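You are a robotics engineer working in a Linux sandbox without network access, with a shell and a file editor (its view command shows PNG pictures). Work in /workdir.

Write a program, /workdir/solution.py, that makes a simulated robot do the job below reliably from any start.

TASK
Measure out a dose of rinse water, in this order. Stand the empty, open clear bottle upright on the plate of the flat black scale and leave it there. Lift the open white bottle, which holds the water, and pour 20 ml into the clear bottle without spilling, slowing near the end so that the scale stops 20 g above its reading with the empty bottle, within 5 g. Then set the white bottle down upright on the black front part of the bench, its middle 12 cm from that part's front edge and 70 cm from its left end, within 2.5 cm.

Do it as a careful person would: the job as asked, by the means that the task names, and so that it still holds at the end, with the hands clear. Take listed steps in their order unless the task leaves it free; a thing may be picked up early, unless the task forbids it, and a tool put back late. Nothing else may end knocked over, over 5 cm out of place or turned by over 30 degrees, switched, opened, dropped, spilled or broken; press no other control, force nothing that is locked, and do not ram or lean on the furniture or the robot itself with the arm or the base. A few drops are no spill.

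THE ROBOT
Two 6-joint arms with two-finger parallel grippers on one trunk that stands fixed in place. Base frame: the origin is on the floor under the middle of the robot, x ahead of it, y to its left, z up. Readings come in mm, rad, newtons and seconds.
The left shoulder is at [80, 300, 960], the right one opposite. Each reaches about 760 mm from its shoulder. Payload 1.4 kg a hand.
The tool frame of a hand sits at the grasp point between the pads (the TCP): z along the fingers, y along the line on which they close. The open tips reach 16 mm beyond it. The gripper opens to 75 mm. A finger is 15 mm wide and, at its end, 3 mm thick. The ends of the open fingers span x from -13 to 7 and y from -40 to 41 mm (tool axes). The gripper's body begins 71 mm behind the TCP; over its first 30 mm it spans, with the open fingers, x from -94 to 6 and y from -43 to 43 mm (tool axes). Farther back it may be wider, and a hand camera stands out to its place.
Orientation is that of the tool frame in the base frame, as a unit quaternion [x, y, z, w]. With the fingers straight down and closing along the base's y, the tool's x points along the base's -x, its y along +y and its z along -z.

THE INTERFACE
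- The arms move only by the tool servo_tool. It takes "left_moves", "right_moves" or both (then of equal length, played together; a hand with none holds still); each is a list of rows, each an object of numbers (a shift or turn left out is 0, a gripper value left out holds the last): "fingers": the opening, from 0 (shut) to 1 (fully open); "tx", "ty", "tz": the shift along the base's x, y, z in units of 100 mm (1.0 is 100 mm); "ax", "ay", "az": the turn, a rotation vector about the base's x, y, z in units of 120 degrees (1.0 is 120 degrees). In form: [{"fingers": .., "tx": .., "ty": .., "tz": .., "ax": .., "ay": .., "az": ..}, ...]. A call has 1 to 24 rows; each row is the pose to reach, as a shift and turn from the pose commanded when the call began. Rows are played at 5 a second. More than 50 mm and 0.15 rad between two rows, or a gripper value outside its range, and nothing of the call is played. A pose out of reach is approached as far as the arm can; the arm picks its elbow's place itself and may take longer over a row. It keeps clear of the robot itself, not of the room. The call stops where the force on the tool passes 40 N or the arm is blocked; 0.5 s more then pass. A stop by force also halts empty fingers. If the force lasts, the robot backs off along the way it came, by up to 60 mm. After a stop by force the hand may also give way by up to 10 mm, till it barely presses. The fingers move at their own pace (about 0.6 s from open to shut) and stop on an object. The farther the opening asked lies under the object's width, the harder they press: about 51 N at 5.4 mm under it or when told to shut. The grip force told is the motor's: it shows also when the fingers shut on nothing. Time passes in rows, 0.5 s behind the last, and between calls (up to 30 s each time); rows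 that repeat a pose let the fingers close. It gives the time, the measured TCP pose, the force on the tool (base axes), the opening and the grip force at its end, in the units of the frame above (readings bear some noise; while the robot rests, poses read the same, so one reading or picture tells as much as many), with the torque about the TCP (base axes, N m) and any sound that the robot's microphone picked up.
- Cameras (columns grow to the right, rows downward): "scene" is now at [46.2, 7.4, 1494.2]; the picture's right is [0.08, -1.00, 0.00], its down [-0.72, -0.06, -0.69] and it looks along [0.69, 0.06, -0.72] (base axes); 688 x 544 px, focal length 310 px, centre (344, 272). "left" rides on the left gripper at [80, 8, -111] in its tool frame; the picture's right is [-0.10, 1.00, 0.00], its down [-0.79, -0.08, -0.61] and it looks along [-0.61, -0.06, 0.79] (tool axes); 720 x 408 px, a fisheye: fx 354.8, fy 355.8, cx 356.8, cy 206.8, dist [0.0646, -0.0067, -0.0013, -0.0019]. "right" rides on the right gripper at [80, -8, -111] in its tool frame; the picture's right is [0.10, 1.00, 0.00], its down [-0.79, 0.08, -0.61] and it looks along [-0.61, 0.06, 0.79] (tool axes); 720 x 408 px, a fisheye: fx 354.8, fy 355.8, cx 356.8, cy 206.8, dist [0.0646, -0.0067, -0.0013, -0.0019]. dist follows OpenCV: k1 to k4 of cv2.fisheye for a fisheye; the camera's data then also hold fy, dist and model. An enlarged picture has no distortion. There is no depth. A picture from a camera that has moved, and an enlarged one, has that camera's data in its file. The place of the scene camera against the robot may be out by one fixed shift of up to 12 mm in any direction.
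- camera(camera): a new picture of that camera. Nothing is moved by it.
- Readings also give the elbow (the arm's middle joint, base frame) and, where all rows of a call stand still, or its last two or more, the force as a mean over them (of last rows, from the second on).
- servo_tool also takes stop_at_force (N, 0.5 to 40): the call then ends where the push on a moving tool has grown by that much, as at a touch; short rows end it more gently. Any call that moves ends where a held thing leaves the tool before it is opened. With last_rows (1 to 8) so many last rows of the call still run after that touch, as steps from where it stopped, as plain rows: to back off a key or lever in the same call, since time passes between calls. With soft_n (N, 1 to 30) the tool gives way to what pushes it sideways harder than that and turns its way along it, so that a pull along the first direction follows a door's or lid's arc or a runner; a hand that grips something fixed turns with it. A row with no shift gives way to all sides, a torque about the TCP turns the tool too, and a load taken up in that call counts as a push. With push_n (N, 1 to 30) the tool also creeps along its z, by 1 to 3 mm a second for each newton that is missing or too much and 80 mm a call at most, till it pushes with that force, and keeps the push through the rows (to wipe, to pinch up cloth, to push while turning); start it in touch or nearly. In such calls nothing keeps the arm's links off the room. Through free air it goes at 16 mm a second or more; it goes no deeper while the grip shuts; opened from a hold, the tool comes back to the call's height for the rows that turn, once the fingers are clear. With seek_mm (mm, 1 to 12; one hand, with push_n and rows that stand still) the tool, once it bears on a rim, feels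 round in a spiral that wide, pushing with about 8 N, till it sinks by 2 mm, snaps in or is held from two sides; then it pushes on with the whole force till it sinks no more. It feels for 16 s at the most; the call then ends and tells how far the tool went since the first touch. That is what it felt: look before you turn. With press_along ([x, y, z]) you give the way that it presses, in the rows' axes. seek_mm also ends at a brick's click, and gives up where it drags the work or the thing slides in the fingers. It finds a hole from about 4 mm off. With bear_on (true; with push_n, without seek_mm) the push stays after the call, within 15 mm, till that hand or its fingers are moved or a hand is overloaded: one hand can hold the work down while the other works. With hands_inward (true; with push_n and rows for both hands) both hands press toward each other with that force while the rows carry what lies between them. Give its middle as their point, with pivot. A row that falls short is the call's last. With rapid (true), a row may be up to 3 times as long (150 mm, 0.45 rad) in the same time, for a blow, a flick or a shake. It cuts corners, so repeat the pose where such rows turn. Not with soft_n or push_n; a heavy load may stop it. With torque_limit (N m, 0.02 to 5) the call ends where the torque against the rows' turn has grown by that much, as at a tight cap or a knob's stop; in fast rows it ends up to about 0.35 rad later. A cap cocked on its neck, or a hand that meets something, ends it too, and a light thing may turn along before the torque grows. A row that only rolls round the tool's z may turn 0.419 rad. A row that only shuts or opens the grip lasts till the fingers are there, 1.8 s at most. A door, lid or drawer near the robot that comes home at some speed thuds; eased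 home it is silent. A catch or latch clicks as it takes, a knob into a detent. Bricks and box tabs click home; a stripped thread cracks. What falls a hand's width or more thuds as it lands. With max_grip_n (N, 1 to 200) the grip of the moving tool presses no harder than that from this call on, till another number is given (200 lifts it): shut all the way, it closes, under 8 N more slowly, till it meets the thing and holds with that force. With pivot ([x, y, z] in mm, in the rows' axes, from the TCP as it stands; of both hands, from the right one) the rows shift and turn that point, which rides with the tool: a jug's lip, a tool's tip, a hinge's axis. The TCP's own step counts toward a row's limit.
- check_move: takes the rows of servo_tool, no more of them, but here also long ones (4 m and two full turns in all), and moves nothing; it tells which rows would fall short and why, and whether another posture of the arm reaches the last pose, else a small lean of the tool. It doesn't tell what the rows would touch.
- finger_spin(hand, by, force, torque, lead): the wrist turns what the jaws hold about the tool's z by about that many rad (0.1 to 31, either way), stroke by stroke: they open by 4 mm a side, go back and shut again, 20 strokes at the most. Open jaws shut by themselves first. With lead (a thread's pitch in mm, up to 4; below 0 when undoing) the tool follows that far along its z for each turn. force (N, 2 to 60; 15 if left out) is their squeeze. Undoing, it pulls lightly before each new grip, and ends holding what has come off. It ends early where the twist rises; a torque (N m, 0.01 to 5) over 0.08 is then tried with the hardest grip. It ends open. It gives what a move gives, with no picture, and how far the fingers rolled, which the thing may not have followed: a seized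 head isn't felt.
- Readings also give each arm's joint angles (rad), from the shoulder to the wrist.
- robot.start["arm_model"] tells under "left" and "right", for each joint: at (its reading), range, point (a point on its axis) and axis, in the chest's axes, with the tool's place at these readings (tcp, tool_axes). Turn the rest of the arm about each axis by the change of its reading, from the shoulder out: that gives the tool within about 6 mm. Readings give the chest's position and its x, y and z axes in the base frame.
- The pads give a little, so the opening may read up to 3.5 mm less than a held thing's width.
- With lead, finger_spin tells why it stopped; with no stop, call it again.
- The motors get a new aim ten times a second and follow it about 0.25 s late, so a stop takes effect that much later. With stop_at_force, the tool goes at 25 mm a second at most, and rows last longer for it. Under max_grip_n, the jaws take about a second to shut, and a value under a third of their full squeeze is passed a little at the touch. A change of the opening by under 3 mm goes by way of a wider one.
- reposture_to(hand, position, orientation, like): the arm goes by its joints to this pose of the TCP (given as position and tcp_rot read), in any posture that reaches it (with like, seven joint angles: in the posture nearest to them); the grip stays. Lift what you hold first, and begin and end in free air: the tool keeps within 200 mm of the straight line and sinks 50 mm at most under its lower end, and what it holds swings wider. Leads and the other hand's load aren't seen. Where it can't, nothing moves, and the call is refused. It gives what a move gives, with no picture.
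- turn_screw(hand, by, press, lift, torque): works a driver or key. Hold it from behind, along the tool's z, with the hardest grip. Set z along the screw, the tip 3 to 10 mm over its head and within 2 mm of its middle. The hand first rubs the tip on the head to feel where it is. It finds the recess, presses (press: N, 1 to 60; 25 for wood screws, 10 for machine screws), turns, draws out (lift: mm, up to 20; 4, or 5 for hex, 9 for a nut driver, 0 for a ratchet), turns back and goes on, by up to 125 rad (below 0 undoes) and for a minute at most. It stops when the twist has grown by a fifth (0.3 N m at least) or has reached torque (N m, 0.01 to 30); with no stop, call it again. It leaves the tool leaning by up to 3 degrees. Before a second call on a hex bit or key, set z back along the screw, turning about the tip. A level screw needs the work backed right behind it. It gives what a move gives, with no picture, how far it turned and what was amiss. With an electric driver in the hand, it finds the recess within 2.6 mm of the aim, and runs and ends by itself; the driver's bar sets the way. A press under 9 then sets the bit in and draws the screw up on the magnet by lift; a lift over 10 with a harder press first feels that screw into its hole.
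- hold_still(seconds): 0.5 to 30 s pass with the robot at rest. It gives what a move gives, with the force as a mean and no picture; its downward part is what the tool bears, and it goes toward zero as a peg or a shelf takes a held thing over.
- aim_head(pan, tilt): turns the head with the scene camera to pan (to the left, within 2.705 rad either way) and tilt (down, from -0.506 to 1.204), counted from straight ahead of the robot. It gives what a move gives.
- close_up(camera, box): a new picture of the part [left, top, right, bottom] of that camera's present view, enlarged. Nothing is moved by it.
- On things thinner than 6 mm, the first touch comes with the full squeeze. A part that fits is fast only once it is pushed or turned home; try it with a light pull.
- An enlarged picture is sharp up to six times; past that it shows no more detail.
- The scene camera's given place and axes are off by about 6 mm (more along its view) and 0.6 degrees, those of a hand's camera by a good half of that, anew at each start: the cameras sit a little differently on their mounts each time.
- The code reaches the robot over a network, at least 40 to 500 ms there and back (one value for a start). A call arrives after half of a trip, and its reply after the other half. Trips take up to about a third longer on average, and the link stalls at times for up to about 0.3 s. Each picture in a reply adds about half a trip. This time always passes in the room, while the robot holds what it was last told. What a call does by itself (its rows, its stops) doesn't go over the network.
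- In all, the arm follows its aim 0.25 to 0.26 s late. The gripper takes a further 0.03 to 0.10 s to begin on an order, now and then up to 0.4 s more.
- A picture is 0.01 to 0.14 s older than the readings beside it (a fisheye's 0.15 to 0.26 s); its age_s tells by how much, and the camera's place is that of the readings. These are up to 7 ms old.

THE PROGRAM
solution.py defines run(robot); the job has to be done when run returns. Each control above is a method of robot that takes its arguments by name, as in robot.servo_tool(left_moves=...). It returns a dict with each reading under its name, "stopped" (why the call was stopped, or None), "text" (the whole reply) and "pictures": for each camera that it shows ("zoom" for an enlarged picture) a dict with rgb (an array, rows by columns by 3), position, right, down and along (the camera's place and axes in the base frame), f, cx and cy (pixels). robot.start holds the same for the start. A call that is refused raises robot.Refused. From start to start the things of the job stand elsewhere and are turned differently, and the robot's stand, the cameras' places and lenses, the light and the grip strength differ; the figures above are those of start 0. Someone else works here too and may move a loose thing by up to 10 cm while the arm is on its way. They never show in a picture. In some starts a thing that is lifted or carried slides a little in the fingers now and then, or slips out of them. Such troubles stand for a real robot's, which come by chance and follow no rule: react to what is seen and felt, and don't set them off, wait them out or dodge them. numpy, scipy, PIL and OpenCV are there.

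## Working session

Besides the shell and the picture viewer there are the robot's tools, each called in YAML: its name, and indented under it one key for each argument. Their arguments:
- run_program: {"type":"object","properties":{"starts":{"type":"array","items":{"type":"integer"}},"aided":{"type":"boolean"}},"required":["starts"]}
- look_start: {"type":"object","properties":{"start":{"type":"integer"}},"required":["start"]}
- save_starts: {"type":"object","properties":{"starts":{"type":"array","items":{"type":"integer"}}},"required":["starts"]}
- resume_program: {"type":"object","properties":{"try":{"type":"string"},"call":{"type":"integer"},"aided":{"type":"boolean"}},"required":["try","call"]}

Start 0 reads:
clock: 0.0
left_position: [394.3, 303.1, 889.8]
left_tcp_rot: [0.0, 1.0, 0.004, -0.006]
left_contact_force: [0.3, 0.6, 0.6]
left_torque: [0.02, -0.05, 0.0]
left_gripper_width: 75.0
left_grasp_force: 0.1
left_joint angles: [-0.005, 0.463, 0.0, 1.616, 1.075, 1.578, -0.005]
left_elbow: [198.2, 300.9, 1196.1]
right_position: [395.8, -300.0, 884.3]
right_tcp_rot: [0.0, 1.0, 0.004, -0.003]
right_contact_force: [-0.1, 0.2, 0.1]
right_torque: [0.0, 0.04, 0.02]
right_gripper_width: 75.0
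right_grasp_force: 0.1
right_joint angles: [-0.003, 0.468, 0.0, 1.63, 1.049, 1.562, -0.005]
right_elbow: [199.0, -301.1, 1196.0]
chest position: [-0.1, -0.1, 960.0]
chest axes: [[1.0, 0.0, 0.0], [0.0, 1.0, 0.0], [0.0, 0.0, 1.0]]
head pan, tilt: [0.08, 0.81]
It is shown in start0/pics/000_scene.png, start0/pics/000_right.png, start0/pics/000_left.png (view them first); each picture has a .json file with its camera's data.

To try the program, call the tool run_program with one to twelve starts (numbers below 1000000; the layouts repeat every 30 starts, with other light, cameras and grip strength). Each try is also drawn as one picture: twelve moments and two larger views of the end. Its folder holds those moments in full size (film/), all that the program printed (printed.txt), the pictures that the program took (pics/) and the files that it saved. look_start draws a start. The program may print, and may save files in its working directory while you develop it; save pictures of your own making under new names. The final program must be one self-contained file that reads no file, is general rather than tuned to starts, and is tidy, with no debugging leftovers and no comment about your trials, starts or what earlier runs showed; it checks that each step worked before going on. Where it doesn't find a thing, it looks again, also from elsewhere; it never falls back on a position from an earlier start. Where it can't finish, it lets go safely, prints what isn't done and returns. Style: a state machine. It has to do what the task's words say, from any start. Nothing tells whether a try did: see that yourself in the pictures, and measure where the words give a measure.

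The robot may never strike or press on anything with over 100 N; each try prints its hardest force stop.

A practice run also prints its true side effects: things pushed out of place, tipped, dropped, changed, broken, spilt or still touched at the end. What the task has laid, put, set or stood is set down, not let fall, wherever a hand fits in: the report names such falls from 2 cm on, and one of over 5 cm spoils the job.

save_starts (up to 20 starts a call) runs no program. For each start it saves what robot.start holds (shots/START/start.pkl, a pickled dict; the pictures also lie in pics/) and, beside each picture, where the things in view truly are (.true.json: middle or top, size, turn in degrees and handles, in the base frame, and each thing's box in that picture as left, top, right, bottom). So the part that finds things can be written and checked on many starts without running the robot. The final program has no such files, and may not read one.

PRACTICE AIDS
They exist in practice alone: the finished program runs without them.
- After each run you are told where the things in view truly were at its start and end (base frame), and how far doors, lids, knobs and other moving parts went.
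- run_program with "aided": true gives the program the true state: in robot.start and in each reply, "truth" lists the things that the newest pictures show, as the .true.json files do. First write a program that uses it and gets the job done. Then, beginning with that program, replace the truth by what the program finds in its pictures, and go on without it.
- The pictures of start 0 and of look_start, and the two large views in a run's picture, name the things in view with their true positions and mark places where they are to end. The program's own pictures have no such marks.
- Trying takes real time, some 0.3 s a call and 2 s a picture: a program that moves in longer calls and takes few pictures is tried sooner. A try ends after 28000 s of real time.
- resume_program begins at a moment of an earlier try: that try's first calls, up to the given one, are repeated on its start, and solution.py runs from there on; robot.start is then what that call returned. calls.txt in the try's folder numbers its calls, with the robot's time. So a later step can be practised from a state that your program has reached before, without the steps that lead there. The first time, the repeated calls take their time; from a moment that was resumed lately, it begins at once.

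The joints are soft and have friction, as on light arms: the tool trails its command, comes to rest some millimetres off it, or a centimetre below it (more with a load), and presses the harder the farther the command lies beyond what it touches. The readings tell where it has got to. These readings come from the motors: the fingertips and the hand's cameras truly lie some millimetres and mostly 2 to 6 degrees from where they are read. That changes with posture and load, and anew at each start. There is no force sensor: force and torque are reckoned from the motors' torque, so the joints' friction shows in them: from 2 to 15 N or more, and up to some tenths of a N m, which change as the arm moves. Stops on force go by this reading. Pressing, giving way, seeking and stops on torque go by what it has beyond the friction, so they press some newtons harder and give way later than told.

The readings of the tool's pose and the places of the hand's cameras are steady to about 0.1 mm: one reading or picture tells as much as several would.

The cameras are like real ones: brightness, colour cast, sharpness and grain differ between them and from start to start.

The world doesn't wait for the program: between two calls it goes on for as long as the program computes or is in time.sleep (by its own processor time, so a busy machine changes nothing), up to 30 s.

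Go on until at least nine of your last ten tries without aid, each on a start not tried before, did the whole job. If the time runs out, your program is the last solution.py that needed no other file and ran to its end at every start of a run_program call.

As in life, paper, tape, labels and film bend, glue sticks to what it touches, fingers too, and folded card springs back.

```bash
cd /workdir; ls -laR . | head -50; nproc; free -g; python3 -c "import numpy, scipy, cv2, PIL; print(numpy.__version__, scipy.__version__, cv2.__version__, PIL.__version__)"; python3 --version; for f in start0/pics/*.json; do echo $f; cat $f; echo; done
```

```text
.:
total 16
drwxr-xr-x  4 agent agent 4096 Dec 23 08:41 .
drwxr-xr-x 22 root  root  4096 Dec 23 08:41 ..
drwxr-xr-x  2 agent agent 4096 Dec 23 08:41 pics
drwxr-xr-x  3 agent agent 4096 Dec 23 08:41 start0

./pics:
total 8
drwxr-xr-x 2 agent agent 4096 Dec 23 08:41 .
drwxr-xr-x 4 agent agent 4096 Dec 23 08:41 ..

./start0:
total 12
drwxr-xr-x 3 agent agent 4096 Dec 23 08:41 .
drwxr-xr-x 4 agent agent 4096 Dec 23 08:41 ..
drwxr-xr-x 2 agent agent 4096 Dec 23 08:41 pics

./start0/pics:
total 1556
drwxr-xr-x 2 agent agent   4096 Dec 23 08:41 .
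drwxr-xr-x 3 agent agent   4096 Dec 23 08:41 ..
-rw-r--r-- 1 agent agent    275 Jan  1  1970 000_left.json
-rw-r--r-- 1 agent agent 410024 Jan  1  1970 000_left.png
-rw-r--r-- 1 agent agent    272 Jan  1  1970 000_right.json
-rw-r--r-- 1 agent agent 423206 Jan  1  1970 000_right.png
-rw-r--r-- 1 agent agent    192 Jan  1  1970 000_scene.json
-rw-r--r-- 1 agent agent 731425 Jan  1  1970 000_scene.png
2
               total        used        free      shared  buff/cache   available
Mem:               3           0           3           0           0           3
Swap:              0           0           0
2.3.5 1.16.1 4.12.0 12.3.0
Python 3.13.15
start0/pics/000_left.json
{"position": [315.2, 310.5, 1001.0], "right": [0.0962, 0.9953, 0.0067], "down": [0.7945, -0.0809, 0.6018], "along": [0.5996, -0.0526, -0.7986], "f": 354.8, "cx": 356.8, "cy": 206.8, "fy": 355.8, "dist": [0.0646, -0.0067, -0.0013, -0.0019], "model": "fisheye", "age_s": 0.195}
start0/pics/000_right.json
{"position": [316.8, -309.9, 995.2], "right": [-0.0994, 0.995, 0.0097], "down": [0.7903, 0.073, 0.6084], "along": [0.6047, 0.0681, -0.7935], "f": 354.8, "cx": 356.8, "cy": 206.8, "fy": 355.8, "dist": [0.0646, -0.0067, -0.0013, -0.0019], "model": "fisheye", "age_s": 0.232}
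start0/pics/000_scene.json
{"position": [46.2, 7.4, 1494.2], "right": [0.0801, -0.9968, 0.0], "down": [-0.7216, -0.058, -0.6899], "along": [0.6877, 0.0552, -0.7239], "f": 310.5, "cx": 344.0, "cy": 272.0, "age_s": 0.037}
```

View /workdir/start0/pics/000_scene.png

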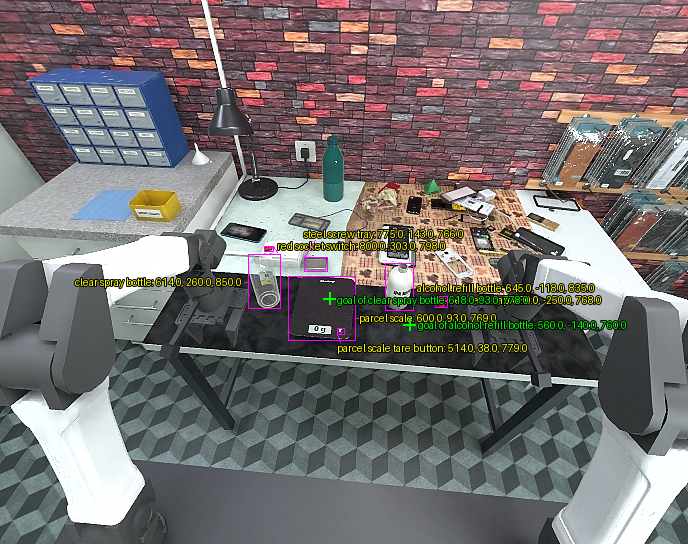

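View /workdir/start0/pics/000_right.png

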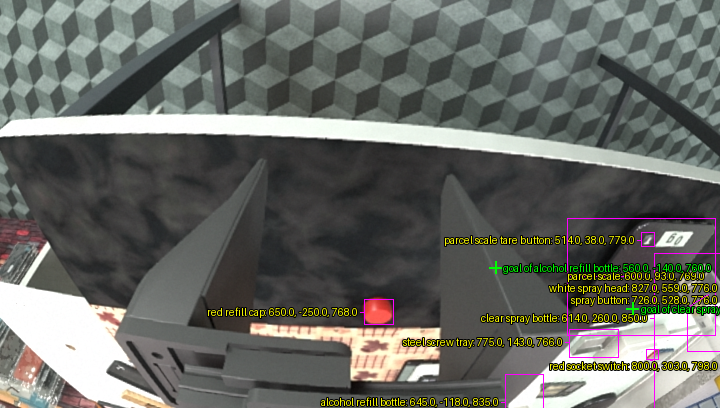

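View /workdir/start0/pics/000_left.png

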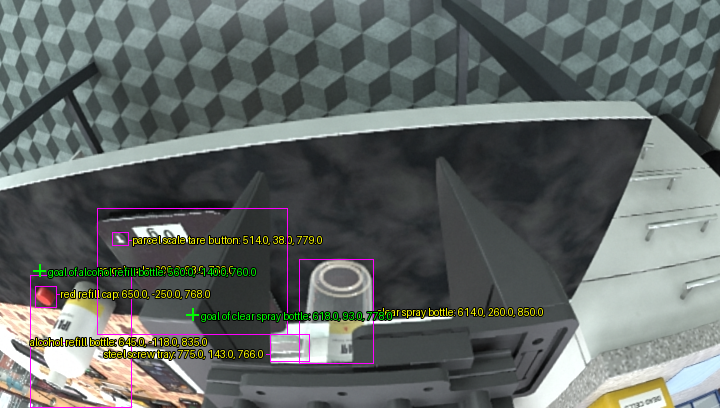

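save_starts:
  starts: [0,1,2,3,4,5,6,7,8,9,10,11,12,13,14,15,16,17,18,19]

```text
shots/0: start.pkl, pics/000_scene.true.json, pics/000_right.true.json, pics/000_left.true.json
shots/1: start.pkl, pics/000_scene.true.json, pics/000_right.true.json, pics/000_left.true.json
shots/2: start.pkl, pics/000_scene.true.json, pics/000_right.true.json, pics/000_left.true.json
shots/3: start.pkl, pics/000_scene.true.json, pics/000_right.true.json, pics/000_left.true.json
shots/4: start.pkl, pics/000_scene.true.json, pics/000_right.true.json, pics/000_left.true.json
shots/5: start.pkl, pics/000_scene.true.json, pics/000_right.true.json, pics/000_left.true.json
shots/6: start.pkl, pics/000_scene.true.json, pics/000_right.true.json, pics/000_left.true.json
shots/7: start.pkl, pics/000_scene.true.json, pics/000_right.true.json, pics/000_left.true.json
shots/8: start.pkl, pics/000_scene.true.json, pics/000_right.true.json, pics/000_left.true.json
shots/9: start.pkl, pics/000_scene.true.json, pics/000_right.true.json, pics/000_left.true.json
shots/10: start.pkl, pics/000_scene.true.json, pics/000_right.true.json, pics/000_left.true.json
shots/11: start.pkl, pics/000_scene.true.json, pics/000_right.true.json, pics/000_left.true.json
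shots/12: start.pkl, pics/000_scene.true.json, pics/000_right.true.json, pics/000_left.true.json
shots/13: start.pkl, pics/000_scene.true.json, pics/000_right.true.json, pics/000_left.true.json
shots/14: start.pkl, pics/000_scene.true.json, pics/000_right.true.json, pics/000_left.true.json
shots/15: start.pkl, pics/000_scene.true.json, pics/000_right.true.json, pics/000_left.true.json
shots/16: start.pkl, pics/000_scene.true.json, pics/000_right.true.json, pics/000_left.true.json
shots/17: start.pkl, pics/000_scene.true.json, pics/000_right.true.json, pics/000_left.true.json
shots/18: start.pkl, pics/000_scene.true.json, pics/000_right.true.json, pics/000_left.true.json
shots/19: start.pkl, pics/000_scene.true.json, pics/000_right.true.json, pics/000_left.true.json
```

```bash
cd /workdir; ls -la shots/0 shots/0/pics; cat shots/0/pics/000_scene.true.json; echo; cat shots/0/pics/000_right.true.json; echo; python3 -c "
import pickle
s=pickle.load(open('shots/0/start.pkl','rb'))
for k,v in s.items():
    if k=='pictures':
        for c,p in v.items(): print(c,{a:(b if a!='rgb' else b.shape) for a,b in p.items()})
    else: print(k,repr(v))
"
```

```text
shots/0:
total 2836
drwxr-xr-x  3 agent agent    4096 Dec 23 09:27 .
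drwxr-xr-x 22 agent agent    4096 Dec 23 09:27 ..
drwxr-xr-x  2 agent agent    4096 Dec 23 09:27 pics
-rw-r--r--  1 agent agent 2890331 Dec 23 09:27 start.pkl

shots/0/pics:
total 1512
drwxr-xr-x 2 agent agent   4096 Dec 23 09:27 .
drwxr-xr-x 3 agent agent   4096 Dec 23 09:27 ..
-rw-r--r-- 1 agent agent    275 Jan  1  1970 000_left.json
-rw-r--r-- 1 agent agent 403706 Jan  1  1970 000_left.png
-rw-r--r-- 1 agent agent   1856 Jan  1  1970 000_left.true.json
-rw-r--r-- 1 agent agent    272 Jan  1  1970 000_right.json
-rw-r--r-- 1 agent agent 413468 Jan  1  1970 000_right.png
-rw-r--r-- 1 agent agent   1947 Jan  1  1970 000_right.true.json
-rw-r--r-- 1 agent agent    192 Jan  1  1970 000_scene.json
-rw-r--r-- 1 agent agent 693594 Jan  1  1970 000_scene.png
-rw-r--r-- 1 agent agent   1889 Jan  1  1970 000_scene.true.json
{"time_s": 0.0, "things": [{"name": "clear spray bottle", "centre": [614.0, 260.0, 850.0], "size": [67.0, 65.0, 181.0], "yaw": 114.0, "tilt": 0, "foot_top_z": [760.0, 941.0], "box": [248, 254, 280, 308]}, {"name": "parcel scale pan", "top": [618.0, 93.0, 778.0], "size": [146.0, 140.0], "yaw": -90.0}, {"name": "alcohol refill bottle", "centre": [645.0, -118.0, 835.0], "size": [68.0, 68.0, 150.0], "yaw": 24.0, "tilt": 0, "foot_top_z": [760.0, 910.0], "box": [385, 263, 413, 310]}, {"name": "repair bench", "top": [890.0, -40.0, 760.0], "size": [1180.0, 860.0], "yaw": -90.0}, {"name": "red refill cap", "centre": [650.0, -250.0, 768.0], "size": [32.0, 32.0, 16.0], "yaw": -90.0, "tilt": 0, "foot_top_z": [760.0, 776.0], "box": [435, 296, 447, 307]}, {"name": "parcel scale tare button", "centre": [514.0, 38.0, 779.0], "handles": [[514.0, 38.0, 781.0]], "moves": "slides", "axis": [0.0, 0.0, -1.0], "now": -0.0, "shut_open": [0.0, 2.0], "box": [337, 328, 344, 334]}, {"name":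 "parcel scale", "centre": [600.0, 93.0, 769.0], "size": [170.0, 220.0, 18.0], "yaw": -90.0, "tilt": 0, "foot_top_z": [760.0, 778.0], "box": [288, 276, 355, 340]}, {"name": "red socket switch", "centre": [800.0, 303.0, 798.0], "handles": [[800.0, 304.0, 802.0]], "moves": "turns", "axis": [1.0, 0.0, 0.0], "pivot": [800.0, 303.0, 796.0], "now": -12.0, "shut_open": [-12.0, 12.0], "box": [264, 246, 273, 251]}, {"name": "spray button", "centre": [726.0, 528.0, 776.0], "handles": [[718.0, 526.0, 776.0]], "moves": "slides", "axis": [0.96, 0.29, 0.0], "now": -0.0, "shut_open": [0.0, 5.0]}, {"name": "steel screw tray", "centre": [775.0, 143.0, 766.0], "size": [75.0, 55.0, 12.0], "yaw": -86.0, "tilt": 0, "foot_top_z": [760.0, 772.0], "box": [304, 257, 327, 271]}, {"name": "white spray head", "centre": [827.0, 559.0, 776.0], "size": [32.0, 32.0, 186.0], "yaw": -73.0, "tilt": 90, "foot_top_z": [755.0, 797.0]}]}
{"time_s": 0.0, "things": [{"name": "clear spray bottle", "centre": [614.0, 260.0, 850.0], "size": [67.0, 65.0, 181.0], "yaw": 114.0, "tilt": 0, "foot_top_z": [760.0, 941.0], "box": [654, 253, 773, 413]}, {"name": "parcel scale pan", "top": [618.0, 93.0, 778.0], "size": [146.0, 140.0], "yaw": -90.0}, {"name": "alcohol refill bottle", "centre": [645.0, -118.0, 835.0], "size": [68.0, 68.0, 150.0], "yaw": 24.0, "tilt": 0, "foot_top_z": [760.0, 910.0], "box": [505, 374, 543, 430]}, {"name": "repair bench", "top": [890.0, -40.0, 760.0], "size": [1180.0, 860.0], "yaw": -90.0}, {"name": "red refill cap", "centre": [650.0, -250.0, 768.0], "size": [32.0, 32.0, 16.0], "yaw": -90.0, "tilt": 0, "foot_top_z": [760.0, 776.0], "box": [364, 299, 393, 324]}, {"name": "parcel scale tare button", "centre": [514.0, 38.0, 779.0], "handles": [[514.0, 38.0, 781.0]], "moves": "slides", "axis": [0.0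, 0.0, -1.0], "now": -0.0, "shut_open": [0.0, 2.0], "box": [641, 232, 654, 246]}, {"name": "parcel scale", "centre": [600.0, 93.0, 769.0], "size": [170.0, 220.0, 18.0], "yaw": -90.0, "tilt": 0, "foot_top_z": [760.0, 778.0], "box": [567, 218, 715, 335]}, {"name": "red socket switch", "centre": [800.0, 303.0, 798.0], "handles": [[800.0, 304.0, 802.0]], "moves": "turns", "axis": [1.0, 0.0, 0.0], "pivot": [800.0, 303.0, 796.0], "now": -12.0, "shut_open": [-12.0, 12.0], "box": [646, 349, 658, 359]}, {"name": "spray button", "centre": [726.0, 528.0, 776.0], "handles": [[718.0, 526.0, 776.0]], "moves": "slides", "axis": [0.96, 0.29, 0.0], "now": -0.0, "shut_open": [0.0, 5.0], "box": [721, 303, 732, 318]}, {"name": "steel screw tray", "centre": [775.0, 143.0, 766.0], "size": [75.0, 55.0, 12.0], "yaw": -86.0, "tilt": 0, "foot_top_z": [760.0, 772.0], "box": [569, 329, 618, 357]}, {"name": "white spray head", "centre": [827.0, 559.0, 776.0], "size": [32.0, 32.0, 186.0], "yaw": -73.0, "tilt": 90, "foot_top_z": [755.0, 797.0], "box": [687, 307, 729, 351]}]}
stopped None
text 'clock: 0.0\nleft_position: [394.3, 303.1, 889.8]\nleft_tcp_rot: [0.0, 1.0, 0.004, -0.006]\nleft_contact_force: [0.3, 0.6, 0.6]\nleft_torque: [0.02, -0.05, 0.0]\nleft_gripper_width: 75.0\nleft_grasp_force: 0.1\nleft_joint angles: [-0.005, 0.463, 0.0, 1.616, 1.075, 1.578, -0.005]\nleft_elbow: [198.2, 300.9, 1196.1]\nright_position: [395.8, -300.0, 884.3]\nright_tcp_rot: [0.0, 1.0, 0.004, -0.003]\nright_contact_force: [-0.1, 0.2, 0.1]\nright_torque: [0.0, 0.04, 0.02]\nright_gripper_width: 75.0\nright_grasp_force: 0.1\nright_joint angles: [-0.003, 0.468, 0.0, 1.63, 1.049, 1.562, -0.005]\nright_elbow: [199.0, -301.1, 1196.0]\nchest position: [-0.1, -0.1, 960.0]\nchest axes: [[1.0, 0.0, 0.0], [0.0, 1.0, 0.0], [0.0, 0.0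, 1.0]]\nhead pan, tilt: [0.08, 0.81]'
clock 0.0
left_position [394.3, 303.1, 889.8]
left_tcp_rot [0.0, 1.0, 0.004, -0.006]
left_contact_force [0.3, 0.6, 0.6]
left_torque [0.02, -0.05, 0.0]
left_gripper_width 75.0
left_grasp_force 0.1
left_joint angles [-0.005, 0.463, 0.0, 1.616, 1.075, 1.578, -0.005]
left_elbow [198.2, 300.9, 1196.1]
right_position [395.8, -300.0, 884.3]
right_tcp_rot [0.0, 1.0, 0.004, -0.003]
right_contact_force [-0.1, 0.2, 0.1]
right_torque [0.0, 0.04, 0.02]
right_gripper_width 75.0
right_grasp_force 0.1
right_joint angles [-0.003, 0.468, 0.0, 1.63, 1.049, 1.562, -0.005]
right_elbow [199.0, -301.1, 1196.0]
chest position [-0.1, -0.1, 960.0]
chest axes [[1.0, 0.0, 0.0], [0.0, 1.0, 0.0], [0.0, 0.0, 1.0]]
head pan, tilt [0.08, 0.81]
scene {'position': array([  46.2,    7.4, 1494.2]), 'right': array([ 0.0801, -0.9968,  0.    ]), 'down': array([-0.7216, -0.058 , -0.6899]), 'along': array([ 0.6877,  0.0552, -0.7239]), 'f': 310.5, 'cx': 344.0, 'cy': 272.0, 'age_s': 0.037, 'rgb': (544, 688, 3)}
right {'position': array([ 316.8, -309.9,  995.2]), 'right': array([-0.0994,  0.995 ,  0.0097]), 'down': array([0.7903, 0.073 , 0.6084]), 'along': array([ 0.6047,  0.0681, -0.7935]), 'f': 354.8, 'cx': 356.8, 'cy': 206.8, 'fy': 355.8, 'dist': array([ 0.0646, -0.0067, -0.0013, -0.0019]), 'model': 'fisheye', 'age_s': 0.232, 'rgb': (408, 720, 3)}
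left {'position': array([ 315.2,  310.5, 1001. ]), 'right': array([0.0962, 0.9953, 0.0067]), 'down': array([ 0.7945, -0.0809,  0.6018]), 'along': array([ 0.5996, -0.0526, -0.7986]), 'f': 354.8, 'cx': 356.8, 'cy': 206.8, 'fy': 355.8, 'dist': array([ 0.0646, -0.0067, -0.0013, -0.0019]), 'model': 'fisheye', 'age_s': 0.195, 'rgb': (408, 720, 3)}
arm_model {'left': {'at': [-0.00471, 0.46234, 0.0, 1.61583, 1.07495, 1.5783, -0.00489], 'range': [[-2.58309, 3.01942], [-1.53589, 2.05949], [0.0, 0.0], [0.03491, 3.05433], [-1.53589, 1.53589], [0.03491, 3.10669], [-2.05949, 2.05949]], 'point': [[60.0, 300.0, -40.9], [80.0, 300.1, 0.0], [80.0, 300.1, 0.0], [197.8, 300.6, 236.3], [441.0, 301.8, 169.7], [479.7, 302.0, 95.2], [439.8, 302.1, 60.4]], 'axis': [[0.0, 0.0, -1.0], [-0.0048, 1.0, 0.0], [0.0, 0.0, 0.0], [-0.0048, 1.0, 0.0], [-0.0048, 1.0, 0.0], [0.9999, 0.0048, -0.0115], [0.0115, -0.0075, 0.9999]], 'slides': [False, False, False, False, False, False, False], 'tcp': [394.3, 303.1, -70.1], 'tool_axes': [[-0.9999, 0.0002, 0.0115], [0.0003, 1.0, 0.0075], [-0.0115, 0.0075, -0.9999]]}, 'right': {'at': [-0.00401, 0.4674, 0.0, 1.62996, 1.04877, 1.56207, -0.00471], 'range': [[-2.58309, 3.01942], [-1.53589, 2.05949], [0.0, 0.0], [0.03491, 3.05433], [-1.53589, 1.53589], [0.03491, 3.10669], [-2.05949, 2.05949]], 'point': [[60.0, -300.0, -40.9], [80.0, -300.1, 0.0], [80.0, -300.1, 0.0], [199.0, -300.5, 235.7], [440.9, -301.5, 164.4], [480.1, -301.7, 90.2], [440.4, -301.2, 55.1]], 'axis': [[0.0, 0.0, 1.0], [0.004, 1.0, 0.0], [0.0, 0.0, 0.0], [0.004, 1.0, 0.0], [0.004, 1.0, 0.0], [-1.0, 0.004, 0.0046], [-0.0046, 0.0087, -1.0]], 'slides': [False, False, False, False, False, False, False], 'tcp': [395.8, -300.1, -75.7], 'tool_axes': [[-1.0, -0.0007, 0.0046], [-0.0006, 1.0, 0.0087], [-0.0046, 0.0087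, -1.0]]}}
```

save_starts:
  starts: [20,21,22,23,24,25,26,27,28,29]

```text
shots/20: start.pkl, pics/000_scene.true.json, pics/000_right.true.json, pics/000_left.true.json
shots/21: start.pkl, pics/000_scene.true.json, pics/000_right.true.json, pics/000_left.true.json
shots/22: start.pkl, pics/000_scene.true.json, pics/000_right.true.json, pics/000_left.true.json
shots/23: start.pkl, pics/000_scene.true.json, pics/000_right.true.json, pics/000_left.true.json
shots/24: start.pkl, pics/000_scene.true.json, pics/000_right.true.json, pics/000_left.true.json
shots/25: start.pkl, pics/000_scene.true.json, pics/000_right.true.json, pics/000_left.true.json
shots/26: start.pkl, pics/000_scene.true.json, pics/000_right.true.json, pics/000_left.true.json
shots/27: start.pkl, pics/000_scene.true.json, pics/000_right.true.json, pics/000_left.true.json
shots/28: start.pkl, pics/000_scene.true.json, pics/000_right.true.json, pics/000_left.true.json
shots/29: start.pkl, pics/000_scene.true.json, pics/000_right.true.json, pics/000_left.true.json
```

```bash
cd /workdir; cat > tbl.py <<'E'
import json,pickle,glob,sys
for i in range(30):
    try: s=pickle.load(open(f'shots/{i}/start.pkl','rb'))
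    except: continue
    T={}
    for c in ['scene','left','right']:
        for t in json.load(open(f'shots/{i}/pics/000_{c}.true.json'))['things']: T[t['name']]=t
    def g(n,k='centre'):
        t=T.get(n)
        return None if t is None else (t.get('centre',t.get('top')),t.get('yaw'))
    print(i,'clear',g('clear spray bottle'),T['clear spray bottle']['size'],'white',g('alcohol refill bottle'),T['alcohol refill bottle']['size'],'\n   pan',g('parcel scale pan'),'scale',g('parcel scale'),'bench',g('repair bench'),T['repair bench']['size'],'cap',g('red refill cap'),'\n   ', s['left_position'],s['right_position'],s['head pan, tilt'],s['chest position'], s['pictures']['scene']['f'], [n for n in T if n not in ('clear spray bottle','alcohol refill bottle','parcel scale pan','parcel scale','repair bench','red refill cap','parcel scale tare button')])
E
python3 tbl.py
```

```text
0 clear ([614.0, 260.0, 850.0], 114.0) [67.0, 65.0, 181.0] white ([645.0, -118.0, 835.0], 24.0) [68.0, 68.0, 150.0] 
   pan ([618.0, 93.0, 778.0], -90.0) scale ([600.0, 93.0, 769.0], -90.0) bench ([890.0, -40.0, 760.0], -90.0) [1180.0, 860.0] cap ([650.0, -250.0, 768.0], -90.0) 
    [394.3, 303.1, 889.8] [395.8, -300.0, 884.3] [0.08, 0.81] [-0.1, -0.1, 960.0] 310.5 ['red socket switch', 'spray button', 'steel screw tray', 'white spray head']
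1 clear ([469.0, 206.0, 850.0], -22.0) [67.0, 65.0, 181.0] white ([522.0, -165.0, 835.0], 146.0) [68.0, 68.0, 150.0] 
   pan ([518.0, 44.0, 778.0], -90.0) scale ([500.0, 44.0, 769.0], -90.0) bench ([790.0, -90.0, 760.0], -90.0) [1180.0, 860.0] cap ([550.0, -300.0, 768.0], -90.0) 
    [398.0, 299.4, 884.7] [397.7, -300.0, 884.2] [0.197, 0.904] [0.0, -0.0, 960.1] 327.3 ['spray button', 'red socket switch', 'white spray head', 'white phone frame', 'steel screw tray', 'large phone battery', 'white tablet', 'main circuit board', 'opened smartphone']
2 clear ([585.0, 317.0, 850.0], -171.0) [67.0, 65.0, 181.0] white ([636.0, -98.0, 835.0], -89.0) [68.0, 68.0, 150.0] 
   pan ([621.0, 70.0, 778.0], -90.0) scale ([603.0, 70.0, 769.0], -90.0) bench ([840.0, -40.0, 760.0], -90.0) [1180.0, 860.0] cap ([600.0, -250.0, 768.0], -90.0) 
    [291.9, 570.9, 889.1] [397.4, -302.6, 884.4] [0.274, 0.792] [-0.1, -0.2, 959.8] 354.1 ['spray button', 'white phone frame', 'white spray head', 'main circuit board']
3 clear ([576.0, 191.0, 850.0], 113.0) [67.0, 65.0, 181.0] white ([618.0, -198.0, 835.0], 158.0) [68.0, 68.0, 150.0] 
   pan ([584.0, -30.0, 778.0], -90.0) scale ([566.0, -30.0, 769.0], -90.0) bench ([790.0, -140.0, 760.0], -90.0) [1180.0, 860.0] cap ([550.0, -350.0, 768.0], -90.0) 
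    [397.9, 301.7, 885.2] [399.1, -302.2, 884.2] [0.052, 1.031] [-0.1, -0.1, 960.1] 318.7 ['spray button', 'white spray head', 'red socket switch', 'white phone frame', 'large phone battery', 'white tablet', 'opened smartphone', 'black tablet', 'repaired blue phone']
4 clear ([614.0, 329.0, 850.0], 164.0) [67.0, 65.0, 181.0] white ([632.0, -134.0, 835.0], 86.0) [68.0, 68.0, 150.0] 
   pan ([626.0, 70.0, 778.0], -90.0) scale ([608.0, 70.0, 769.0], -90.0) bench ([840.0, -40.0, 760.0], -90.0) [1180.0, 860.0] cap ([600.0, -250.0, 768.0], -90.0) 
    [395.7, 299.5, 888.1] [396.3, -298.7, 884.1] [0.117, 0.867] [-0.0, 0.0, 960.1] 277.4 ['red socket switch', 'spray button', 'white phone frame', 'steel screw tray']
5 clear ([523.0, 141.0, 850.0], -11.0) [67.0, 65.0, 181.0] white ([581.0, -180.0, 835.0], 149.0) [68.0, 68.0, 150.0] 
   pan ([568.0, -2.0, 778.0], -90.0) scale ([550.0, -2.0, 769.0], -90.0) bench ([840.0, -140.0, 760.0], -90.0) [1180.0, 860.0] cap ([600.0, -350.0, 768.0], -90.0) 
    [396.9, 299.8, 884.8] [398.0, -297.5, 884.1] [0.141, 0.833] [-0.0, -0.0, 960.0] 324.3 ['spray button', 'white spray head', 'red socket switch', 'white phone frame', 'steel screw tray']
6 clear ([483.0, 173.0, 850.0], 159.0) [67.0, 65.0, 181.0] white ([519.0, -199.0, 835.0], -32.0) [68.0, 68.0, 150.0] 
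   pan ([518.0, 3.0, 778.0], -90.0) scale ([500.0, 3.0, 769.0], -90.0) bench ([790.0, -140.0, 760.0], -90.0) [1180.0, 860.0] cap ([550.0, -350.0, 768.0], -90.0) 
    [396.6, 297.4, 886.5] [397.4, -300.4, 885.3] [0.166, 0.937] [-0.1, 0.0, 960.0] 349.8 ['spray button', 'white spray head', 'red socket switch', 'white phone frame', 'steel screw tray', 'large phone battery', 'white tablet', 'opened smartphone', 'black tablet']
7 clear ([614.0, 273.0, 850.0], 132.0) [67.0, 65.0, 181.0] white ([635.0, -135.0, 835.0], -179.0) [68.0, 68.0, 150.0] 
   pan ([625.0, 70.0, 778.0], -90.0) scale ([607.0, 70.0, 769.0], -90.0) bench ([840.0, -40.0, 760.0], -90.0) [1180.0, 860.0] cap ([600.0, -250.0, 768.0], -90.0) 
    [393.5, 299.8, 891.7] [398.2, -300.8, 884.5] [0.157, 0.744] [-0.1, -0.2, 960.1] 299.2 ['red socket switch', 'spray button', 'white phone frame', 'white spray head', 'steel screw tray']
8 clear ([642.0, 315.0, 850.0], -47.0) [67.0, 65.0, 181.0] white ([696.0, -93.0, 835.0], 92.0) [68.0, 68.0, 150.0] 
   pan ([669.0, 70.0, 778.0], -90.0) scale ([651.0, 70.0, 769.0], -90.0) bench ([890.0, -40.0, 760.0], -90.0) [1180.0, 860.0] cap ([650.0, -250.0, 768.0], -90.0) 
    [394.4, 300.7, 889.2] [397.0, -302.8, 884.4] [0.106, 0.724] [0.1, -0.1, 959.9] 333.6 ['red socket switch']
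9 clear ([584.0, 225.0, 850.0], 30.0) [67.0, 65.0, 181.0] white ([619.0, -120.0, 835.0], -118.0) [68.0, 68.0, 150.0] 
   pan ([618.0, 49.0, 778.0], -90.0) scale ([600.0, 49.0, 769.0], -90.0) bench ([890.0, -90.0, 760.0], -90.0) [1180.0, 860.0] cap ([650.0, -300.0, 768.0], -90.0) 
    [398.7, 300.8, 886.6] [398.4, -299.5, 885.5] [0.323, 0.791] [-0.2, 0.1, 960.0] 343.0 ['spray button', 'red socket switch', 'white spray head', 'steel screw tray']
10 clear ([513.0, 254.0, 850.0], -158.0) [67.0, 65.0, 181.0] white ([542.0, -83.0, 835.0], -28.0) [68.0, 68.0, 150.0] 
   pan ([518.0, 96.0, 778.0], -90.0) scale ([500.0, 96.0, 769.0], -90.0) bench ([790.0, -40.0, 760.0], -90.0) [1180.0, 860.0] cap ([550.0, -250.0, 768.0], -90.0) 
    [397.8, 301.2, 884.7] [397.4, -302.3, 884.3] [0.223, 0.801] [-0.1, 0.0, 960.2] 267.2 ['red socket switch', 'spray button', 'steel screw tray', 'white phone frame', 'white spray head', 'main circuit board', 'large phone battery', 'toothbrush', 'white tablet']
11 clear ([555.0, 230.0, 850.0], -77.0) [67.0, 65.0, 181.0] white ([573.0, -137.0, 835.0], 54.0) [68.0, 68.0, 150.0] 
   pan ([564.0, 20.0, 778.0], -90.0) scale ([546.0, 20.0, 769.0], -90.0) bench ([790.0, -90.0, 760.0], -90.0) [1180.0, 860.0] cap ([550.0, -300.0, 768.0], -90.0) 
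    [398.6, 299.9, 886.5] [394.0, -300.1, 885.3] [0.22, 0.962] [0.0, -0.0, 960.1] 304.9 ['spray button', 'red socket switch', 'white spray head', 'white phone frame', 'steel screw tray', 'large phone battery', 'white tablet', 'opened smartphone', 'black tablet']
12 clear ([534.0, 249.0, 850.0], -47.0) [67.0, 65.0, 181.0] white ([578.0, -101.0, 835.0], 153.0) [68.0, 68.0, 150.0] 
   pan ([568.0, 100.0, 778.0], -90.0) scale ([550.0, 100.0, 769.0], -90.0) bench ([840.0, -40.0, 760.0], -90.0) [1180.0, 860.0] cap ([600.0, -250.0, 768.0], -90.0) 
    [395.6, 302.4, 887.5] [398.0, -301.2, 884.5] [0.274, 0.897] [-0.0, 0.1, 959.9] 269.7 ['red socket switch', 'spray button', 'steel screw tray', 'white phone frame', 'white spray head', 'main circuit board']
13 clear ([585.0, 264.0, 850.0], -34.0) [67.0, 65.0, 181.0] white ([609.0, -144.0, 835.0], -10.0) [68.0, 68.0, 150.0] 
   pan ([568.0, 49.0, 778.0], -90.0) scale ([550.0, 49.0, 769.0], -90.0) bench ([840.0, -90.0, 760.0], -90.0) [1180.0, 860.0] cap ([600.0, -300.0, 768.0], -90.0) 
    [397.9, 296.9, 884.9] [399.0, -299.5, 884.2] [0.122, 1.005] [0.2, -0.0, 960.0] 265.7 ['red socket switch', 'white spray head', 'steel screw tray', 'white phone frame']
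14 clear ([586.0, 173.0, 850.0], 109.0) [67.0, 65.0, 181.0] white ([645.0, -157.0, 835.0], 143.0) [68.0, 68.0, 150.0] 
   pan ([644.0, 20.0, 778.0], -90.0) scale ([626.0, 20.0, 769.0], -90.0) bench ([890.0, -90.0, 760.0], -90.0) [1180.0, 860.0] cap ([650.0, -300.0, 768.0], -90.0) 
    [398.0, 302.2, 885.4] [397.9, -299.3, 884.2] [0.159, 0.88] [-0.0, 0.1, 960.0] 321.8 ['spray button', 'red socket switch', 'white spray head']
15 clear ([592.0, 173.0, 850.0], -135.0) [67.0, 65.0, 181.0] white ([650.0, -178.0, 835.0], 32.0) [68.0, 68.0, 150.0] 
   pan ([608.0, 20.0, 778.0], -90.0) scale ([590.0, 20.0, 769.0], -90.0) bench ([840.0, -90.0, 760.0], -90.0) [1180.0, 860.0] cap ([600.0, -300.0, 768.0], -90.0) 
    [398.3, 300.9, 886.1] [397.9, -299.8, 885.4] [0.047, 0.763] [0.0, 0.2, 960.0] 265.2 ['spray button', 'red socket switch', 'white spray head', 'white phone frame']
16 clear ([534.0, 244.0, 850.0], 91.0) [67.0, 65.0, 181.0] white ([567.0, -148.0, 835.0], -155.0) [68.0, 68.0, 150.0] 
   pan ([552.0, 20.0, 778.0], -90.0) scale ([534.0, 20.0, 769.0], -90.0) bench ([790.0, -90.0, 760.0], -90.0) [1180.0, 860.0] cap ([550.0, -300.0, 768.0], -90.0) 
    [396.8, 299.8, 884.8] [397.2, -300.4, 884.6] [0.206, 0.934] [-0.1, -0.1, 959.8] 356.6 ['spray button', 'red socket switch', 'white spray head', 'white phone frame', 'steel screw tray', 'large phone battery', 'white tablet', 'opened smartphone', 'black tablet']
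17 clear ([632.0, 242.0, 850.0], -146.0) [67.0, 65.0, 181.0] white ([655.0, -161.0, 835.0], 109.0) [68.0, 68.0, 150.0] 
   pan ([629.0, 20.0, 778.0], -90.0) scale ([611.0, 20.0, 769.0], -90.0) bench ([840.0, -90.0, 760.0], -90.0) [1180.0, 860.0] cap ([600.0, -300.0, 768.0], -90.0) 
    [399.0, 299.4, 885.8] [397.7, -299.1, 884.4] [0.108, 0.824] [0.0, -0.1, 960.0] 338.9 ['spray button', 'red socket switch', 'white spray head', 'white phone frame']
18 clear ([589.0, 243.0, 850.0], 175.0) [67.0, 65.0, 181.0] white ([647.0, -147.0, 835.0], 38.0) [68.0, 68.0, 150.0] 
   pan ([620.0, 70.0, 778.0], -90.0) scale ([602.0, 70.0, 769.0], -90.0) bench ([840.0, -40.0, 760.0], -90.0) [1180.0, 860.0] cap ([600.0, -250.0, 768.0], -90.0) 
    [397.0, 299.1, 885.4] [397.9, -303.1, 884.4] [-0.077, 0.918] [0.1, -0.1, 960.0] 275.9 ['red socket switch', 'spray button', 'white phone frame', 'white spray head', 'steel screw tray', 'main circuit board']
19 clear ([585.0, 202.0, 850.0], -121.0) [67.0, 65.0, 181.0] white ([624.0, -107.0, 835.0], -53.0) [68.0, 68.0, 150.0] 
   pan ([618.0, 54.0, 778.0], -90.0) scale ([600.0, 54.0, 769.0], -90.0) bench ([890.0, -90.0, 760.0], -90.0) [1180.0, 860.0] cap ([650.0, -300.0, 768.0], -90.0) 
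    [397.0, 299.4, 886.5] [398.6, -300.3, 885.8] [0.408, 0.686] [-0.2, -0.1, 960.2] 282.8 ['spray button', 'red socket switch', 'white spray head', 'steel screw tray']
20 clear ([551.0, 225.0, 850.0], -156.0) [67.0, 65.0, 181.0] white ([605.0, -183.0, 835.0], 143.0) [68.0, 68.0, 150.0] 
   pan ([554.0, 20.0, 778.0], -90.0) scale ([536.0, 20.0, 769.0], -90.0) bench ([840.0, -90.0, 760.0], -90.0) [1180.0, 860.0] cap ([600.0, -300.0, 768.0], -90.0) 
    [395.2, 297.3, 889.0] [397.9, -302.5, 884.5] [0.251, 0.867] [-0.0, -0.1, 960.1] 266.4 ['spray button', 'red socket switch', 'white spray head', 'steel screw tray', 'white phone frame']
21 clear ([616.0, 258.0, 850.0], -107.0) [67.0, 65.0, 181.0] white ([659.0, -188.0, 835.0], -38.0) [68.0, 68.0, 150.0] 
   pan ([617.0, 20.0, 778.0], -90.0) scale ([599.0, 20.0, 769.0], -90.0) bench ([840.0, -90.0, 760.0], -90.0) [1180.0, 860.0] cap ([600.0, -300.0, 768.0], -90.0) 
    [397.3, 299.4, 886.6] [400.3, -300.5, 886.4] [0.246, 0.974] [-0.1, -0.1, 960.0] 283.7 ['spray button', 'red socket switch', 'white spray head', 'white phone frame']
22 clear ([623.0, 252.0, 850.0], -112.0) [67.0, 65.0, 181.0] white ([669.0, -149.0, 835.0], 140.0) [68.0, 68.0, 150.0] 
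   pan ([659.0, 20.0, 778.0], -90.0) scale ([641.0, 20.0, 769.0], -90.0) bench ([890.0, -90.0, 760.0], -90.0) [1180.0, 860.0] cap ([650.0, -300.0, 768.0], -90.0) 
    [397.9, 301.4, 885.1] [398.1, -300.1, 884.3] [0.302, 0.929] [-0.1, 0.1, 959.9] 346.5 ['spray button', 'red socket switch', 'white spray head']
23 clear ([634.0, 191.0, 850.0], 76.0) [67.0, 65.0, 181.0] white ([665.0, -166.0, 835.0], 129.0) [68.0, 68.0, 150.0] 
   pan ([629.0, 20.0, 778.0], -90.0) scale ([611.0, 20.0, 769.0], -90.0) bench ([840.0, -90.0, 760.0], -90.0) [1180.0, 860.0] cap ([600.0, -300.0, 768.0], -90.0) 
    [397.2, 300.5, 886.3] [397.8, -299.6, 885.4] [0.349, 0.789] [-0.2, -0.0, 960.0] 256.4 ['spray button', 'red socket switch', 'white spray head', 'white phone frame']
24 clear ([572.0, 213.0, 850.0], -123.0) [67.0, 65.0, 181.0] white ([601.0, -95.0, 835.0], -19.0) [68.0, 68.0, 150.0] 
   pan ([586.0, 70.0, 778.0], -90.0) scale ([568.0, 70.0, 769.0], -90.0) bench ([790.0, -40.0, 760.0], -90.0) [1180.0, 860.0] cap ([550.0, -250.0, 768.0], -90.0) 
    [396.9, 297.3, 885.0] [398.4, -296.9, 884.3] [0.33, 0.873] [0.1, -0.1, 960.1] 261.8 ['red socket switch', 'spray button', 'white phone frame', 'white spray head', 'main circuit board', 'steel screw tray', 'large phone battery', 'white tablet', 'opened smartphone']
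25 clear ([643.0, 280.0, 850.0], -105.0) [67.0, 65.0, 181.0] white ([666.0, -103.0, 835.0], 45.0) [68.0, 68.0, 150.0] 
   pan ([669.0, 70.0, 778.0], -90.0) scale ([651.0, 70.0, 769.0], -90.0) bench ([890.0, -40.0, 760.0], -90.0) [1180.0, 860.0] cap ([650.0, -250.0, 768.0], -90.0) 
    [398.5, 299.2, 885.0] [397.5, -302.8, 884.5] [0.211, 0.915] [-0.1, -0.0, 960.0] 335.2 ['red socket switch', 'spray button', 'white spray head']
26 clear ([535.0, 247.0, 850.0], 50.0) [67.0, 65.0, 181.0] white ([578.0, -164.0, 835.0], 154.0) [68.0, 68.0, 150.0] 
   pan ([568.0, 46.0, 778.0], -90.0) scale ([550.0, 46.0, 769.0], -90.0) bench ([840.0, -90.0, 760.0], -90.0) [1180.0, 860.0] cap ([600.0, -300.0, 768.0], -90.0) 
    [397.6, 297.5, 885.7] [397.6, -300.4, 884.3] [0.131, 1.0] [0.0, 0.1, 959.9] 316.9 ['spray button', 'red socket switch', 'white spray head', 'steel screw tray', 'white phone frame']
27 clear ([568.0, 173.0, 850.0], 162.0) [67.0, 65.0, 181.0] white ([624.0, -168.0, 835.0], -29.0) [68.0, 68.0, 150.0] 
   pan ([618.0, -1.0, 778.0], -90.0) scale ([600.0, -1.0, 769.0], -90.0) bench ([890.0, -140.0, 760.0], -90.0) [1180.0, 860.0] cap ([650.0, -350.0, 768.0], -90.0) 
    [398.2, 299.5, 887.5] [398.4, -300.5, 885.7] [0.161, 0.803] [0.0, 0.1, 960.0] 324.0 ['spray button', 'white spray head', 'red socket switch']
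28 clear ([557.0, 248.0, 850.0], 79.0) [67.0, 65.0, 181.0] white ([609.0, -177.0, 835.0], -99.0) [68.0, 68.0, 150.0] 
   pan ([603.0, 20.0, 778.0], -90.0) scale ([585.0, 20.0, 769.0], -90.0) bench ([840.0, -90.0, 760.0], -90.0) [1180.0, 860.0] cap ([600.0, -300.0, 768.0], -90.0) 
    [396.8, 303.4, 885.7] [397.8, -298.0, 884.5] [0.106, 0.859] [0.1, -0.0, 959.9] 317.3 ['spray button', 'red socket switch', 'white spray head', 'white phone frame', 'steel screw tray']
29 clear ([635.0, 222.0, 850.0], -112.0) [67.0, 65.0, 181.0] white ([677.0, -141.0, 835.0], -113.0) [68.0, 68.0, 150.0] 
   pan ([646.0, 70.0, 778.0], -90.0) scale ([628.0, 70.0, 769.0], -90.0) bench ([890.0, -40.0, 760.0], -90.0) [1180.0, 860.0] cap ([650.0, -250.0, 768.0], -90.0) 
    [397.1, 303.9, 885.1] [398.1, -298.4, 884.5] [0.138, 0.908] [-0.0, 0.1, 960.0] 305.2 ['red socket switch', 'spray button', 'white spray head']
```

```bash
cd /workdir; mkdir -p v; python3 -c "
import cv2,numpy as np
ims=[cv2.imread(f'shots/{i}/pics/000_scene.png') for i in range(6)]
cv2.imwrite('v/a.png',np.vstack([np.hstack(ims[:3]),np.hstack(ims[3:])]))
im=cv2.imread('shots/0/pics/000_scene.png')
cv2.imwrite('v/b.png',cv2.resize(im[200:400,200:500],None,fx=5,fy=5,interpolation=cv2.INTER_CUBIC))
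"
```

```text
(no output)
```

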